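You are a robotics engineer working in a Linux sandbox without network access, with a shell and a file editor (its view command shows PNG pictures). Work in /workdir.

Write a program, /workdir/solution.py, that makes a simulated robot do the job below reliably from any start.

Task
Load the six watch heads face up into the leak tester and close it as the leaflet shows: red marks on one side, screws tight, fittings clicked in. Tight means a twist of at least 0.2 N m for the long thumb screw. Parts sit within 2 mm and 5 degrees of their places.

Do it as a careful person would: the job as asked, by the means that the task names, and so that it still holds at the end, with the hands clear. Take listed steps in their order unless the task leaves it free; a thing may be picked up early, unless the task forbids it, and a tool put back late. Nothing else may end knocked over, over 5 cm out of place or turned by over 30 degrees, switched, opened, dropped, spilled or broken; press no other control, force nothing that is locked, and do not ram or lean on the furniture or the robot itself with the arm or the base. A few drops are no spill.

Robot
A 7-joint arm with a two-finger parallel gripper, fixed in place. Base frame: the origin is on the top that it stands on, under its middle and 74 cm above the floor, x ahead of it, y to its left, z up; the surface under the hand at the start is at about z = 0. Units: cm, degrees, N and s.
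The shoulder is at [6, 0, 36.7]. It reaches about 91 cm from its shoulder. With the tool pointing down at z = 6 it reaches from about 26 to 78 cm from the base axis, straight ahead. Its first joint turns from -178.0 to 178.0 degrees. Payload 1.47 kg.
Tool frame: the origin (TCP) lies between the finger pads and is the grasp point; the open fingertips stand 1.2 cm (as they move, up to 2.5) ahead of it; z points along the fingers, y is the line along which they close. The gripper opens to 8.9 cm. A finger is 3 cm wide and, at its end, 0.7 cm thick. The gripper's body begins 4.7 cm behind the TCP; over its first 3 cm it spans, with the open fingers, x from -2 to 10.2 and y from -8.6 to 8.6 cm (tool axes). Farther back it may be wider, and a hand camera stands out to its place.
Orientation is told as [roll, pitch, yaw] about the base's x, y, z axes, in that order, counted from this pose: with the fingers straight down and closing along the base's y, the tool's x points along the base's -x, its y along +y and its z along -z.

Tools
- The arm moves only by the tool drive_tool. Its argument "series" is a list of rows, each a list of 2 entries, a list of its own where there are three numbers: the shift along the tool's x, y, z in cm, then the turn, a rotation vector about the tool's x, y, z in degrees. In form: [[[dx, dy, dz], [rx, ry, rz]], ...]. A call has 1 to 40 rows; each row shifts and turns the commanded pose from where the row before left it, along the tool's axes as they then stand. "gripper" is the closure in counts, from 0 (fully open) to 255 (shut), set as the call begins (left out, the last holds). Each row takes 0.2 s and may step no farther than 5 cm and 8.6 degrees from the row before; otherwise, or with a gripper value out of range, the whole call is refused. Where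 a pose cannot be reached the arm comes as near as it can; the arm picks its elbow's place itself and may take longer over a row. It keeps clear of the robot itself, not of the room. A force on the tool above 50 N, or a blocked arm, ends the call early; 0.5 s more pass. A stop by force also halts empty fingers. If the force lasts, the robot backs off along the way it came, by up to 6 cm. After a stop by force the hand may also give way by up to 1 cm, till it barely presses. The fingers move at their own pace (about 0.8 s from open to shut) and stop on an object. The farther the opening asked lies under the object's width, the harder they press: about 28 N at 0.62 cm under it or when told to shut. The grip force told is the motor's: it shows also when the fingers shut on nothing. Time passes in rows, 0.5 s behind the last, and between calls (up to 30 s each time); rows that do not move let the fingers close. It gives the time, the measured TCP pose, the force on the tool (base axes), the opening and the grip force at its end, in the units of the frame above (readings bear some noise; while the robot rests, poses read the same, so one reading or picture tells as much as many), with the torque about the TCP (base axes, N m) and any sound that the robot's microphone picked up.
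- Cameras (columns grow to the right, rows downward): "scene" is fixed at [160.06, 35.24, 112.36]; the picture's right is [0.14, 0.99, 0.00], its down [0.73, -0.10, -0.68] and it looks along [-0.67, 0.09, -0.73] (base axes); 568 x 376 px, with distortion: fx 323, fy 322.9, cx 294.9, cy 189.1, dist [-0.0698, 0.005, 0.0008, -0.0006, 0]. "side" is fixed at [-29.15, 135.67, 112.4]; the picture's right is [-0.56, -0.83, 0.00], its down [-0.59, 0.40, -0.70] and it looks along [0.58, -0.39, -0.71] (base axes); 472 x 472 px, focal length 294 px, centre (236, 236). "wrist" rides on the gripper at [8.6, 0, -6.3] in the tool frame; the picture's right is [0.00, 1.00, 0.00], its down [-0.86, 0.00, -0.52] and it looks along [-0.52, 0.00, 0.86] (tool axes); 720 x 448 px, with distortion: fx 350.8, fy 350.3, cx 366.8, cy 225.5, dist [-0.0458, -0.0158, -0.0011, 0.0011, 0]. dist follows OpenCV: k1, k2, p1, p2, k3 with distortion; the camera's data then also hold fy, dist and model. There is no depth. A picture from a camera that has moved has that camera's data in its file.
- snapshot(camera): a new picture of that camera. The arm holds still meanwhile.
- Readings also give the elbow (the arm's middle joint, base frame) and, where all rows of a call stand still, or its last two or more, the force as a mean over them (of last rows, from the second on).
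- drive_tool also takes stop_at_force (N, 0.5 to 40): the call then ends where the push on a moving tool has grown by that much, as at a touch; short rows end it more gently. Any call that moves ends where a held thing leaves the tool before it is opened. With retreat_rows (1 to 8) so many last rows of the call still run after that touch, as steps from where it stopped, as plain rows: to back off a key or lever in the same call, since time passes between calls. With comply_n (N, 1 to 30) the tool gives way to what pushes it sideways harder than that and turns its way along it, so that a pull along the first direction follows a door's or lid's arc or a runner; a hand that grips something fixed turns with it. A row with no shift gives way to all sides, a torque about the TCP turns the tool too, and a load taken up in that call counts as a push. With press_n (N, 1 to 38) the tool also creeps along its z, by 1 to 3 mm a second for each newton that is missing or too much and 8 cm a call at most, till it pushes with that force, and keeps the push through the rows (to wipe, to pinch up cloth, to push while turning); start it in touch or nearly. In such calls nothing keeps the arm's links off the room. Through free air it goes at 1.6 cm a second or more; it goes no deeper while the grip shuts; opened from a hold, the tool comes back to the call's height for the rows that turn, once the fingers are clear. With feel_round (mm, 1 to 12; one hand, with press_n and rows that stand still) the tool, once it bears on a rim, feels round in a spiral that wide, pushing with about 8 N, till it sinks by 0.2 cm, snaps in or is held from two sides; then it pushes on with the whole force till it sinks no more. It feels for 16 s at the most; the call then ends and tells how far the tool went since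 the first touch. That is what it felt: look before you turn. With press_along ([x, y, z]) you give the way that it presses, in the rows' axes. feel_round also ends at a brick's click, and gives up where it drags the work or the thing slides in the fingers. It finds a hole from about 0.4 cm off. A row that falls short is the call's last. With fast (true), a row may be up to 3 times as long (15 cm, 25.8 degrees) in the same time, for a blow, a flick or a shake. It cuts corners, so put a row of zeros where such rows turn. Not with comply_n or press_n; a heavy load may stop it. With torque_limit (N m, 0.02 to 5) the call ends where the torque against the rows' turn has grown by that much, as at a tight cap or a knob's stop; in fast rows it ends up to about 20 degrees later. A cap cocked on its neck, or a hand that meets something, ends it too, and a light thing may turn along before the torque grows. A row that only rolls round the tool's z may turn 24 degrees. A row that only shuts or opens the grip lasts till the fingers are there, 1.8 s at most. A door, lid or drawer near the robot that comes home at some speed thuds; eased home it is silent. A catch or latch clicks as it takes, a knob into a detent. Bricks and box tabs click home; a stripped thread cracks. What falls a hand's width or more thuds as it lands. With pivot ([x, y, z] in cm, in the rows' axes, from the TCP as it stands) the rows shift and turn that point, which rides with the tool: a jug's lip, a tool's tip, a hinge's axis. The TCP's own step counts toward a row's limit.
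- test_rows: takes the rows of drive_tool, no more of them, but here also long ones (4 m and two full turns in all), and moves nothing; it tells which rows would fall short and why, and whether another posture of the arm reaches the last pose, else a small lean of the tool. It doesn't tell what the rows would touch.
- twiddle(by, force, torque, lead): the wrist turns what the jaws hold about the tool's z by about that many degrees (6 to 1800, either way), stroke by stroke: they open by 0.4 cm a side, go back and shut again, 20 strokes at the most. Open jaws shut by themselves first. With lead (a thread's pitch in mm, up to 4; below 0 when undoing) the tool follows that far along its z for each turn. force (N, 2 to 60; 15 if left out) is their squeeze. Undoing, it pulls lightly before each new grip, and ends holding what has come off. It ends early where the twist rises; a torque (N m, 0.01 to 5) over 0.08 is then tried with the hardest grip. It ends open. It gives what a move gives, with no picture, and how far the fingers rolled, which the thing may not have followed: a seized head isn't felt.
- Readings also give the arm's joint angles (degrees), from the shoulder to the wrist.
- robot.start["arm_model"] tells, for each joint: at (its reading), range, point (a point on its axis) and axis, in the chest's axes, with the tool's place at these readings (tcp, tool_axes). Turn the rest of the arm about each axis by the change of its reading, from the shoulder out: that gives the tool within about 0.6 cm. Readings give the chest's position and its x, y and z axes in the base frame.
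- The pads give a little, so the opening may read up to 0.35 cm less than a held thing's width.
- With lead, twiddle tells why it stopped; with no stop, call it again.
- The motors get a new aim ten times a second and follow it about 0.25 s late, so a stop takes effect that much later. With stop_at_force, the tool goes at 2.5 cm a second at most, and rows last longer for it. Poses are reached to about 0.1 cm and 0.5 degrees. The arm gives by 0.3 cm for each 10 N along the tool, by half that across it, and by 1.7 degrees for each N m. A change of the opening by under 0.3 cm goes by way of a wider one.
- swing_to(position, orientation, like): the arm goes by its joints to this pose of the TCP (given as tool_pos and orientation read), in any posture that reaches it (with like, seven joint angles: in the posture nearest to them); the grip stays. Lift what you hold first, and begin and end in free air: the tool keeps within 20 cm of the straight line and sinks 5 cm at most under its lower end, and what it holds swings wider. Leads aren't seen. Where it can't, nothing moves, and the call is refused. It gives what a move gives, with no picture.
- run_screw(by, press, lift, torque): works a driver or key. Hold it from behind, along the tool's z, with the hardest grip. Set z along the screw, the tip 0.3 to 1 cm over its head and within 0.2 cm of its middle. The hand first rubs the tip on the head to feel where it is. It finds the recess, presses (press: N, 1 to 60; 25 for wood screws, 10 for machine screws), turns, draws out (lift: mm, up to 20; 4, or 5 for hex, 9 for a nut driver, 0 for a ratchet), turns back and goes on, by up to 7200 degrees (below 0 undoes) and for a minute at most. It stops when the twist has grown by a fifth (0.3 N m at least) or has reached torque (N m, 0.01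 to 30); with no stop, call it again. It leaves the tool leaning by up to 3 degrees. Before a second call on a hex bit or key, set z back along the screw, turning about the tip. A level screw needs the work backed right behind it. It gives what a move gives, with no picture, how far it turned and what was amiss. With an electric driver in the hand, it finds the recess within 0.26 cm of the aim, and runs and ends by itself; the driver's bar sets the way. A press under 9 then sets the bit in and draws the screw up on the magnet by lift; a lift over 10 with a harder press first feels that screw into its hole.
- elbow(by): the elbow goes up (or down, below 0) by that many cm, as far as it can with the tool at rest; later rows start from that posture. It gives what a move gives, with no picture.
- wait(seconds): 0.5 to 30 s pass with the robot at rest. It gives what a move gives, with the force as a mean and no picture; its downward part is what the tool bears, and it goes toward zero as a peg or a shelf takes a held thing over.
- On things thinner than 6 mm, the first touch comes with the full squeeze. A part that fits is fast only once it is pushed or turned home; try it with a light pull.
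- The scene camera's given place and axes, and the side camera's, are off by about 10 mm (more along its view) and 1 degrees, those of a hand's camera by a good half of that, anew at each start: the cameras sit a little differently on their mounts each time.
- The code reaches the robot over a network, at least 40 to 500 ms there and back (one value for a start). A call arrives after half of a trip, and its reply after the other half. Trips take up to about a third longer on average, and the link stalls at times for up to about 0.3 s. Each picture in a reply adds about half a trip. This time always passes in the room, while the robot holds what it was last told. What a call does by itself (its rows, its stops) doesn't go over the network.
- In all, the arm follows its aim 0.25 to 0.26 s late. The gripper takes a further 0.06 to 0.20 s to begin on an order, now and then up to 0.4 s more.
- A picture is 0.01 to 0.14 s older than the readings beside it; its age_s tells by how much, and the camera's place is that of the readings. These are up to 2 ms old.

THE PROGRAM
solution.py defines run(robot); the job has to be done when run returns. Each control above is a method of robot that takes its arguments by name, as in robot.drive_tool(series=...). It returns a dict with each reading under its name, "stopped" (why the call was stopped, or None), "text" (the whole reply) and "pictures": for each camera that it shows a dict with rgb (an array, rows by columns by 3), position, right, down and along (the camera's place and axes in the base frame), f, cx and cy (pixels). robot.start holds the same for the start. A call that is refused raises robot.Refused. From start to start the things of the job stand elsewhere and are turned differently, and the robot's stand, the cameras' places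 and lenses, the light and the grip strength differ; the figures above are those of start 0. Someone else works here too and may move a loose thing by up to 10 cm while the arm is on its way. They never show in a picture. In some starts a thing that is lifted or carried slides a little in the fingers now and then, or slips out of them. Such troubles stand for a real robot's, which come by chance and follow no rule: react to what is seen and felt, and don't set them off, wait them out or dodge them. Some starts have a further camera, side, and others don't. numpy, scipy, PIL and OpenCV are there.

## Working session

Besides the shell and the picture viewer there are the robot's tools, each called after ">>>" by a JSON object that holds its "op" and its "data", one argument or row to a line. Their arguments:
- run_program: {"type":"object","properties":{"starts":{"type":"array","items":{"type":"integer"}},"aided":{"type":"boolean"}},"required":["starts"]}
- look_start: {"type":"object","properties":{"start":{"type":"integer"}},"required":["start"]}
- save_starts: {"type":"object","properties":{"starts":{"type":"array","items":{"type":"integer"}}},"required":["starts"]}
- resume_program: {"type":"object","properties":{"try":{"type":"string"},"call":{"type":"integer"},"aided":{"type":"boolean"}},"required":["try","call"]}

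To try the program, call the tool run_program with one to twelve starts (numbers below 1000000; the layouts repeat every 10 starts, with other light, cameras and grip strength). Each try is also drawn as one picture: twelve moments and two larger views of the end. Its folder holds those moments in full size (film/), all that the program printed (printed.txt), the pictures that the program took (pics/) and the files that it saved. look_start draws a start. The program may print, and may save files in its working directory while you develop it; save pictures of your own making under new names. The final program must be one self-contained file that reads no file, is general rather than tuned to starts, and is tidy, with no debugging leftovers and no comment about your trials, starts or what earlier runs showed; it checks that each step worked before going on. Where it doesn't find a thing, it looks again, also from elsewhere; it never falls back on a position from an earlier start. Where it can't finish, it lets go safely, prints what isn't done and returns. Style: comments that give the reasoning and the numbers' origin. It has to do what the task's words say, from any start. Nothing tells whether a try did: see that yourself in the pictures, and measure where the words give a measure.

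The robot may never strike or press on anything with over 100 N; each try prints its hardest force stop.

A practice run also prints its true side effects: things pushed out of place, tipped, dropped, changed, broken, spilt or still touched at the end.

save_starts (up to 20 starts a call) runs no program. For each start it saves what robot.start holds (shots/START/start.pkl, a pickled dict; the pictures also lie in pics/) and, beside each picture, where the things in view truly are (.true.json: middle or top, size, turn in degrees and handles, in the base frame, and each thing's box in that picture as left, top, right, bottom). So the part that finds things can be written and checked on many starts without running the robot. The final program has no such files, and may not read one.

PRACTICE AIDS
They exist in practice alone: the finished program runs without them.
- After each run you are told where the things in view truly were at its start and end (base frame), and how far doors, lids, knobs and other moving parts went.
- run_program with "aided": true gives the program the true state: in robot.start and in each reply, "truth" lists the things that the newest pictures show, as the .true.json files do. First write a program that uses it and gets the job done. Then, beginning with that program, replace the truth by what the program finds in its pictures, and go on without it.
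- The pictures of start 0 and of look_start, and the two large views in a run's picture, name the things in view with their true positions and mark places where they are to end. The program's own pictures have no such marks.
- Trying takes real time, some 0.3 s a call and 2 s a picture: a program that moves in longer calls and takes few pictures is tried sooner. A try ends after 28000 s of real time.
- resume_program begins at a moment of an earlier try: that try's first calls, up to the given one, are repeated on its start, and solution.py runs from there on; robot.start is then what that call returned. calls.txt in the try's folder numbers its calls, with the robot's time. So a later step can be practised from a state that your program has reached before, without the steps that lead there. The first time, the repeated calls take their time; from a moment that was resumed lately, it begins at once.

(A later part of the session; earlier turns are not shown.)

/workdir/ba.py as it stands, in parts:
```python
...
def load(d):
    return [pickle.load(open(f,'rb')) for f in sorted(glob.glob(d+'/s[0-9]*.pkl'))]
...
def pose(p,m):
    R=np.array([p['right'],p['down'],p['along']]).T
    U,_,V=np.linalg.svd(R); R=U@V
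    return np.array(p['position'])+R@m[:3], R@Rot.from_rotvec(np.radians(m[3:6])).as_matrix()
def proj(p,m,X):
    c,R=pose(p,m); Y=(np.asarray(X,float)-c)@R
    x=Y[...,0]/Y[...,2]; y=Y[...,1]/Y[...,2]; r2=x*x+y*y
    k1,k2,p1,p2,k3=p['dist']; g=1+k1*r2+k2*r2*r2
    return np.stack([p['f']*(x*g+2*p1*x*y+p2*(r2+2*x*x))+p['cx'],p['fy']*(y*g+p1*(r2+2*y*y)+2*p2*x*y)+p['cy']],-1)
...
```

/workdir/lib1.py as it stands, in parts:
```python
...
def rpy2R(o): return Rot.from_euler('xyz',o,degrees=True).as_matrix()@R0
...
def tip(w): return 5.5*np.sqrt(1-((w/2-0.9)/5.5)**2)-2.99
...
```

```bash
cd /workdir; cat runs/007_start18/printed.txt | cut -c1-120 | tr -d ','
```

```text
go [52  0 14] [  0   0 180] err [-0.02 -0.02 -0.23] [-0.1  0.  -0.1] None [2.4 16.8 -2.4 130.8 1.4 32.4 -1.0] [-1.
0 [51.99 -0.02 13.81] [-0.1 0.0 179.9] [2.4 16.8 -2.4 130.8 1.4 32.4 -1.0]
0 [51.99 -0.02 13.81] [-0.1 0.0 179.9] [2.4 16.8 -2.4 130.8 1.4 32.4 -1.0]
0 [51.99 -0.02 13.81] [-0.1 0.0 179.9] [2.4 16.8 -2.4 130.8 1.4 32.4 -1.0]
y+ [51.99 -0.02 13.81] [-0.1 0.0 179.9] [2.4 16.8 -2.4 130.8 1.4 32.4 -1.0]
y+ [51.98 0.08 13.91] [-0.1 0.0 179.9] [2.5 16.6 -2.4 130.8 1.4 32.5 -0.9]
y+ [51.98 0.07 13.91] [-0.1 0.0 179.9] [2.5 16.6 -2.4 130.8 1.4 32.5 -0.9]
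y+ [51.98 0.07 13.91] [-0.1 0.0 179.9] [2.5 16.6 -2.4 130.8 1.4 32.5 -0.9]
y+ [51.98 -0.05 14.0] [-0.1 0.0 179.9] [2.4 16.5 -2.4 130.8 1.4 32.7 -1.0]
y+ [51.97 0.08 14.0] [-0.1 0.0 179.9] [2.5 16.5 -2.4 130.8 1.4 32.7 -0.8]
y+ [51.97 0.07 14.0] [-0.1 0.0 179.9] [2.5 16.5 -2.4 130.8 1.4 32.7 -0.9]
y+ [52.09 0.17 13.9] [-0.1 0.0 179.9] [2.6 16.8 -2.3 130.6 1.4 32.6 -0.7]
y+ [52.09 0.17 13.89] [-0.1 0.0 179.9] [2.6 16.8 -2.3 130.6 1.4 32.6 -0.7]
y+ [51.97 0.15 13.87] [-0.1 0.0 179.9] [2.6 16.6 -2.4 130.9 1.4 32.5 -0.7]
y+ [52.08 0.16 13.9] [-0.1 0.0 179.9] [2.6 16.8 -2.3 130.6 1.4 32.6 -0.7]
y+ [52.08 0.25 13.87] [-0.1 0.0 179.9] [2.7 16.8 -2.3 130.6 1.3 32.6 -0.6]
y- [52.08 0.25 13.88] [-0.1 0.0 179.9] [2.7 16.8 -2.3 130.6 1.4 32.6 -0.6]
y- [51.97 0.25 13.88] [-0.1 0.0 179.9] [2.7 16.6 -2.3 130.9 1.3 32.5 -0.6]
y- [52.09 0.15 14.0] [-0.1 0.1 179.9] [2.6 16.6 -2.4 130.7 1.4 32.7 -0.7]
y- [51.94 0.17 13.96] [-0.1 0.0 179.9] [2.6 16.5 -2.4 130.9 1.4 32.6 -0.7]
y- [52.08 0.16 13.97] [-0.1 0.0 179.9] [2.6 16.7 -2.3 130.6 1.4 32.7 -0.7]
y- [52.07 0.16 13.96] [-0.1 0.0 179.9] [2.6 16.7 -2.3 130.6 1.4 32.7 -0.7]
y- [52.07 0.16 13.96] [-0.1 0.0 179.9] [2.6 16.7 -2.3 130.6 1.4 32.7 -0.7]
y- [52.09 0.06 13.96] [-0.1 0.0 179.9] [2.5 16.7 -2.4 130.6 1.4 32.7 -0.8]
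y- [52.09 0.07 13.96] [-0.1 0.0 179.9] [2.5 16.7 -2.4 130.6 1.4 32.7 -0.8]
y- [52.08 -0.03 13.97] [-0.1 0.0 179.9] [2.4 16.7 -2.4 130.6 1.4 32.7 -1.0]
y- [51.98 0.07 13.95] [-0.1 0.0 179.9] [2.5 16.5 -2.4 130.8 1.4 32.6 -0.8]
y- [51.98 -0.05 13.96] [-0.1 0.0 179.9] [2.4 16.6 -2.4 130.8 1.4 32.6 -1.0]
x+ [51.98 -0.04 13.96] [-0.1 0.0 179.9] [2.4 16.6 -2.4 130.8 1.4 32.6 -1.0]
x+ [51.98 -0.04 13.96] [-0.1 0.0 179.9] [2.4 16.6 -2.4 130.8 1.4 32.6 -1.0]
x+ [51.98 -0.04 13.96] [-0.1 0.0 179.9] [2.4 16.6 -2.4 130.8 1.4 32.6 -1.0]
x+ [51.98 -0.04 13.96] [-0.1 0.0 179.9] [2.4 16.6 -2.4 130.8 1.4 32.6 -1.0]
x+ [51.98 -0.04 13.96] [-0.1 0.0 179.9] [2.4 16.6 -2.4 130.8 1.4 32.6 -1.0]
x+ [52.07 0.09 13.97] [-0.1 0.0 179.9] [2.5 16.7 -2.4 130.6 1.4 32.7 -0.8]
x+ [52.08 -0.01 13.97] [-0.1 0.0 179.9] [2.4 16.7 -2.4 130.6 1.4 32.7 -1.0]
x+ [52.08 -0.0 13.96] [-0.1 0.0 179.9] [2.4 16.7 -2.4 130.6 1.4 32.7 -1.0]
x+ [52.08 -0.0 13.96] [-0.1 0.0 179.9] [2.4 16.7 -2.4 130.6 1.4 32.7 -1.0]
x+ [52.2 -0.0 13.93] [-0.1 0.0 179.9] [2.4 16.9 -2.4 130.4 1.4 32.8 -1.0]
x- [52.17 0.1 13.94] [-0.1 0.0 179.9] [2.5 16.9 -2.4 130.4 1.4 32.7 -0.8]
x- [52.17 0.09 13.95] [-0.1 0.0 179.9] [2.5 16.8 -2.4 130.4 1.4 32.7 -0.8]
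x- [52.17 0.09 13.94] [-0.1 0.0 179.9] [2.5 16.8 -2.4 130.4 1.4 32.7 -0.8]
x- [52.15 0.11 14.03] [-0.1 0.0 179.9] [2.5 16.7 -2.4 130.4 1.4 32.9 -0.8]
x- [52.16 0.11 14.03] [-0.1 0.0 179.9] [2.5 16.7 -2.4 130.4 1.4 32.9 -0.8]
x- [52.17 -0.04 13.92] [-0.1 0.0 179.9] [2.4 16.9 -2.4 130.4 1.4 32.7 -1.0]
x- [52.07 -0.02 13.92] [-0.1 0.0 179.9] [2.4 16.7 -2.4 130.6 1.4 32.6 -1.0]
x- [51.99 -0.03 13.93] [-0.1 0.0 179.9] [2.4 16.6 -2.4 130.8 1.4 32.5 -1.0]
x- [51.99 -0.03 13.95] [-0.1 0.0 179.9] [2.4 16.6 -2.4 130.8 1.4 32.6 -1.0]
x- [52.0 0.07 13.92] [-0.1 0.0 179.9] [2.5 16.6 -2.4 130.9 1.4 32.5 -0.8]
dn [52.08 -0.04 13.87] [-0.1 0.1 179.9] [2.4 16.8 -2.4 130.7 1.4 32.5 -1.0]
dn [52.05 -0.01 13.75] [-0.1 0.0 179.9] [2.4 16.9 -2.4 130.7 1.4 32.3 -1.0]
dn [52.04 -0.02 13.66] [-0.1 0.0 179.9] [2.4 17.1 -2.4 130.7 1.4 32.2 -1.0]
dn [52.05 -0.03 13.52] [-0.1 0.0 179.9] [2.4 17.2 -2.4 130.7 1.4 32.0 -1.0]
dn [52.01 -0.0 13.45] [-0.1 0.0 179.9] [2.4 17.4 -2.4 130.7 1.4 31.9 -1.0]
dn [52.01 -0.01 13.33] [-0.1 0.0 179.9] [2.4 17.5 -2.3 130.8 1.5 31.7 -1.0]
dn [52.03 -0.01 13.22] [-0.1 0.0 179.9] [2.4 17.7 -2.3 130.8 1.5 31.6 -1.0]
dn [51.92 -0.0 13.26] [-0.1 0.0 179.9] [2.4 17.5 -2.3 131.0 1.5 31.5 -1.0]
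dn [51.92 -0.14 13.12] [-0.1 0.0 179.9] [2.3 17.7 -2.4 131.0 1.5 31.3 -1.2]
dn [51.93 0.01 13.03] [-0.1 0.0 180.0] [4.9 17.9 -4.8 131.0 3.1 31.2 -2.3]
up [51.94 -0.05 13.11] [-0.1 0.0 179.9] [4.9 17.7 -4.9 131.0 3.0 31.3 -2.1]
up [52.03 -0.05 13.24] [-0.1 0.0 179.9] [5.0 17.8 -4.9 130.7 3.0 31.6 -2.1]
up [51.95 -0.05 13.2] [-0.1 0.0 179.9] [4.9 17.6 -4.9 131.0 3.0 31.5 -2.1]
up [51.92 -0.05 13.35] [-0.1 0.1 179.9] [5.0 17.4 -4.9 131.0 2.9 31.7 -2.1]
up [51.93 0.04 13.45] [-0.1 0.0 179.9] [5.1 17.2 -4.9 131.0 2.9 31.8 -1.9]
dnF [51.91 0.05 13.1] [-0.1 0.0 179.9] [5.0 17.7 -4.8 131.0 3.0 31.4 -2.0]
dnF [51.94 0.03 12.84] [-0.1 0.0 179.9] [5.0 18.2 -4.8 131.0 3.0 30.9 -2.1]
dnF [51.94 0.16 12.49] [-0.1 0.0 179.9] [5.0 18.7 -4.7 131.0 3.1 30.4 -2.0]
dnF [52.06 0.05 12.29] [-0.1 0.0 179.9] [4.9 19.2 -4.7 130.7 3.2 30.2 -2.2]
dnF [51.98 0.04 11.93] [-0.1 0.0 179.9] [4.9 19.6 -4.6 130.9 3.3 29.7 -2.3]
rz [52.0 0.04 11.97] [-0.1 0.0 179.9] [4.9 19.5 -4.6 130.9 3.3 29.6 -2.3]
rz [52.0 0.04 11.97] [-0.1 0.0 179.9] [4.9 19.5 -4.6 130.9 3.3 29.6 -2.3]
rz [52.08 0.03 11.97] [-0.1 0.0 179.4] [5.0 19.7 -4.7 130.7 3.3 29.7 -1.8]
rz [52.08 0.03 11.97] [-0.1 0.0 179.4] [4.9 19.7 -4.7 130.7 3.3 29.7 -1.8]
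rz [52.0 0.04 11.96] [-0.1 0.0 179.4] [4.9 19.5 -4.7 130.9 3.3 29.6 -1.8]
rz [52.01 0.04 11.97] [-0.1 0.0 179.4] [4.9 19.5 -4.7 130.9 3.3 29.6 -1.8]
rz [52.0 0.04 11.96] [-0.1 0.0 178.9] [5.0 19.5 -4.8 130.9 3.4 29.6 -1.3]
rz [52.0 0.04 11.96] [-0.1 0.0 178.9] [5.0 19.5 -4.8 130.9 3.4 29.6 -1.3]
```

```bash
cd /workdir; python3 - <<'EOF'
import pickle, json, glob, numpy as np
from lib1 import *
for i in range(20):
    s=pickle.load(open(f'shots/{i}/start.pkl','rb')); p=s['pictures']['wrist']; R=rpy2R(s['orientation'])
    if i%3==0: print(i,R.T@(p['position']-s['tool_pos']),R.T@p['along'],p['f'],p['cx'],p['cy'],p['dist'])
    for f in glob.glob(f'shots/{i}/pics/*wrist.true.json'):
        for t in json.load(open(f))['things']:
            if any(k in t['name'] for k in ('leaf','base','pump')): print('    ',i,{k:v for k,v in t.items() if k!='box'})
EOF
cat > t2.py <<'EOF'
from ba import *
from lib1 import rpy2R, tip
d='runs/005_start2'; S=load(d); m=np.load(d+'/m2.npy')
out=[]
for i in (29,30,31):
    s=S[i]; R=rpy2R(s['ori']); w=s['w']; t=tip(w); im=cv2.resize(s['pic']['rgb'][:,:,::-1],None,fx=2.5,fy=2.5,interpolation=cv2.INTER_CUBIC)
    im=(255*(im/255.)**.55).astype(np.uint8)
    for sg in (1,-1):
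        for x in (-1.5,1.5):
            L=np.array([[x,sg*w/2,t-4],[x,sg*w/2,t],[x,sg*(w/2+.7),t],[x,sg*(w/2+1.5),t-3],[x,sg*(w/2+4.15),t-5]])
            q=(proj(s['pic'],m,L@R.T+s['pos'])+.5)*2.5-.5
            cv2.polylines(im,[q.round().astype(np.int32)],False,(0,255,0) if x>0 else (0,0,255),1)
    out.append(im[620:])
cv2.imwrite('v/m.png',np.vstack(out))
EOF
python3 t2.py
```

```text
0 [ 8.58  0.   -6.29] [-0.518 -0.001  0.856] 350.8 366.8 225.5 [-0.046 -0.016 -0.001  0.001  0.   ]
3 [ 8.62  0.03 -6.32] [-0.516  0.001  0.857] 350.8 366.8 225.5 [-0.046 -0.016 -0.001  0.001  0.   ]
     4 {'name': 'black hand pump', 'centre': [19.5, -7.5, 4.8], 'size': [2.4, 2.4, 7.9], 'yaw': 176.0, 'tilt': 0, 'foot_top_z': [0.8, 8.7]}
     4 {'name': 'leak tester leaflet', 'centre': [52.7, -39.6, 13.3], 'size': [42.0, 19.3, 26.5], 'yaw': -171.0, 'tilt': 0, 'foot_top_z': [0.0, 26.5]}
6 [ 8.57 -0.01 -6.32] [-0.518  0.001  0.855] 350.8 366.8 225.5 [-0.046 -0.016 -0.001  0.001  0.   ]
9 [ 8.58 -0.06 -6.3 ] [-0.517  0.     0.856] 350.8 366.8 225.5 [-0.046 -0.016 -0.001  0.001  0.   ]
     10 {'name': 'black hand pump', 'centre': [20.8, -9.0, 4.8], 'size': [2.4, 2.4, 7.9], 'yaw': -179.0, 'tilt': 0, 'foot_top_z': [0.8, 8.7]}
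12 [ 8.58 -0.02 -6.3 ] [-0.518  0.001  0.856] 350.8 366.8 225.5 [-0.046 -0.016 -0.001  0.001  0.   ]
     13 {'name': 'black hand pump', 'centre': [20.0, -9.5, 4.8], 'size': [2.4, 2.4, 7.9], 'yaw': -180.0, 'tilt': 0, 'foot_top_z': [0.8, 8.7]}
     14 {'name': 'black hand pump', 'centre': [19.5, -7.5, 4.8], 'size': [2.4, 2.4, 7.9], 'yaw': 176.0, 'tilt': 0, 'foot_top_z': [0.8, 8.7]}
     14 {'name': 'leak tester base', 'centre': [51.0, -9.0, 1.2], 'size': [15.0, 15.0, 2.4], 'yaw': 180.0, 'tilt': 0, 'foot_top_z': [0.0, 2.4]}
15 [ 8.66 -0.02 -6.32] [-0.517  0.001  0.856] 350.8 366.8 225.5 [-0.046 -0.016 -0.001  0.001  0.   ]
     16 {'name': 'black hand pump', 'centre': [20.0, -9.5, 4.8], 'size': [2.4, 2.4, 7.9], 'yaw': -180.0, 'tilt': 0, 'foot_top_z': [0.8, 8.7]}
18 [ 8.61   0.015 -6.33 ] [-0.517  0.001  0.856] 350.8 366.8 225.5 [-0.046 -0.016 -0.001  0.001  0.   ]
     18 {'name': 'black hand pump', 'centre': [20.4, -9.4, 4.8], 'size': [2.4, 2.4, 7.9], 'yaw': -175.0, 'tilt': 0, 'foot_top_z': [0.8, 8.7]}
     19 {'name': 'black hand pump', 'centre': [21.2, -8.1, 4.8], 'size': [2.4, 2.4, 7.9], 'yaw': -180.0, 'tilt': 0, 'foot_top_z': [0.8, 8.7]}
     19 {'name': 'leak tester base', 'centre': [51.0, -9.0, 1.2], 'size': [15.0, 15.0, 2.4], 'yaw': 180.0, 'tilt': 0, 'foot_top_z': [0.0, 2.4]}
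     19 {'name': 'leak tester leaflet', 'centre': [48.3, -38.0, 13.3], 'size': [42.0, 19.3, 26.5], 'yaw': -176.0, 'tilt': 0, 'foot_top_z': [0.0, 26.5]}
```

View /workdir/v/m.png

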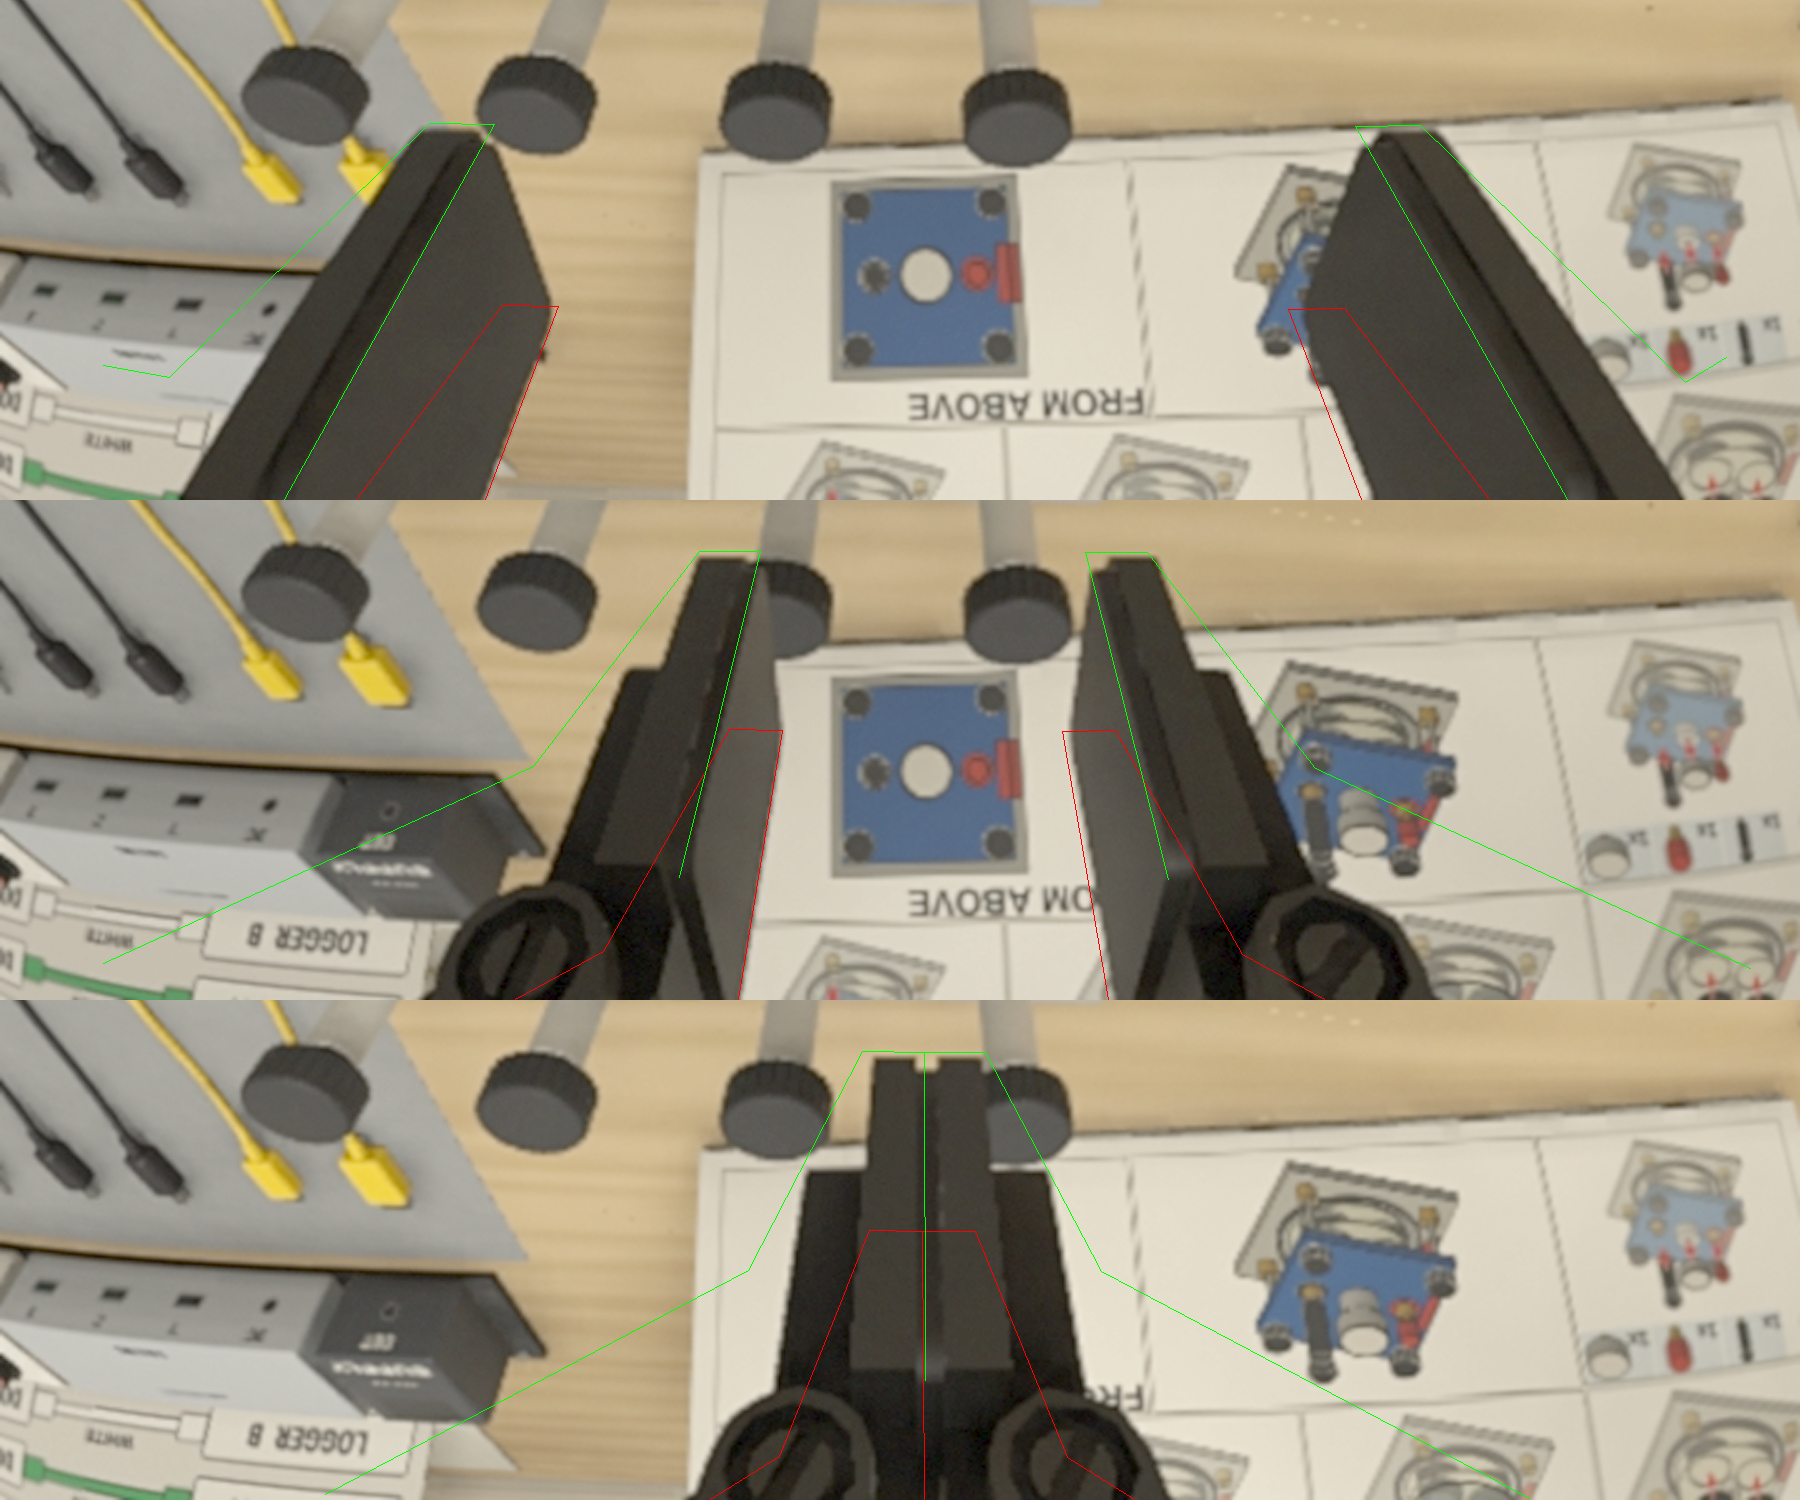

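```bash
cd /workdir; python3 - <<'EOF'
from ba import *
from lib1 import rpy2R
S=load('runs/005_start2')
A=np.array([[0,1,0],[-0.8557,0,-0.5175],[-0.5175,0,0.8557]]).T
for s in S:
    c,Rc=pose(s['pic'],np.zeros(6)); R=Rc@A.T; R2=rpy2R(s['ori'])
    print(np.array(s['pos']), c-R@[8.6,0,-6.3]-s['pos'], np.degrees(Rot.from_matrix(R2.T@R).as_rotvec()))
EOF
```

```text
[ 40.99 -34.3   31.62] [-0.044 -0.015  0.028] [-0.001  0.056  0.023]
[ 30.26 -32.99  21.47] [-0.043 -0.016  0.028] [0.007 0.032 0.034]
[ 29.49 -42.16  21.48] [-0.008 -0.015  0.007] [0.024 0.011 0.017]
[ 34.47 -33.35  22.09] [-0.023  0.006  0.019] [0.016 0.041 0.038]
[ 38.33 -38.08  20.26] [-0.002 -0.024  0.009] [ 0.04  -0.025  0.009]
[ 34.54 -41.81  20.3 ] [-0.043 -0.048  0.009] [-0.034  0.004 -0.007]
[ 30.77 -37.91  20.22] [-0.065 -0.026 -0.007] [-0.049  0.046  0.005]
[ 40.31 -38.07  11.62] [-0.02  -0.015  0.002] [-0.034 -0.019 -0.01 ]
[ 33.52 -36.38  13.04] [-0.027 -0.068  0.016] [ 0.026  0.048 -0.045]
[ 33.57 -39.53  12.94] [-0.043 -0.02   0.014] [-0.011  0.012 -0.007]
[ 31.75 -33.22   7.63] [-0.032 -0.026  0.015] [ 0.046  0.017 -0.009]
[ 14.19 -40.65   9.03] [-0.025 -0.031  0.032] [ 0.036  0.051 -0.015]
[ 12.48 -46.73  10.67] [-0.     0.007  0.014] [ 0.037 -0.013  0.005]
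[ 14.51 -46.28  10.66] [-0.032 -0.063  0.012] [-0.055  0.058 -0.012]
[ 14.45 -46.36  10.61] [ 0.    -0.035  0.004] [ 0.057  0.046 -0.056]
[ 15.04 -26.11  14.11] [-0.038 -0.022  0.042] [ 0.061 -0.024 -0.048]
[ 15.19 -26.49  14.22] [-0.039 -0.038  0.032] [0.01  0.005 0.012]
[ 12.61 -26.96  13.84] [-0.002 -0.031  0.032] [ 0.035 -0.036 -0.042]
[ 12.61 -26.96  13.84] [-0.002 -0.041  0.032] [ 0.034 -0.036 -0.039]
[ 12.4  -27.11  13.85] [-0.024 -0.047 -0.   ] [ 0.023 -0.021  0.024]
[  2.32 -31.92  12.61] [-0.049 -0.023  0.019] [ 0.011 -0.018 -0.005]
[ 54.14 -34.86  22.95] [-0.003 -0.04   0.023] [0.028 0.033 0.044]
[ 59.89 -42.11  21.67] [-0.029 -0.073 -0.019] [-0.019  0.063 -0.005]
[ 59.53 -38.48  19.15] [0.009 0.001 0.021] [ 0.002 -0.022  0.042]
[ 51.15 -44.54   7.85] [-0.015 -0.02   0.015] [-0.011  0.028 -0.017]
[ 55.82 -45.62   9.97] [-0.039 -0.055  0.007] [-0.015  0.085  0.009]
[ 57.91 -32.24  14.93] [-0.009 -0.016  0.023] [-0.052 -0.012  0.012]
[ 62.99 -38.74  17.91] [-0.033 -0.076  0.011] [-0.009  0.053 -0.031]
[ 50.57 -32.24  13.98] [-0.021 -0.014  0.03 ] [0.017 0.002 0.025]
[ 53.97 -37.15  16.02] [-0.031 -0.044  0.005] [ 0.019  0.064 -0.005]
[ 53.99 -37.14  16.01] [-0.038 -0.017  0.01 ] [0.035 0.035 0.045]
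[ 53.98 -37.14  16.  ] [-0.026 -0.016  0.001] [ 0.016  0.027 -0.043]
```

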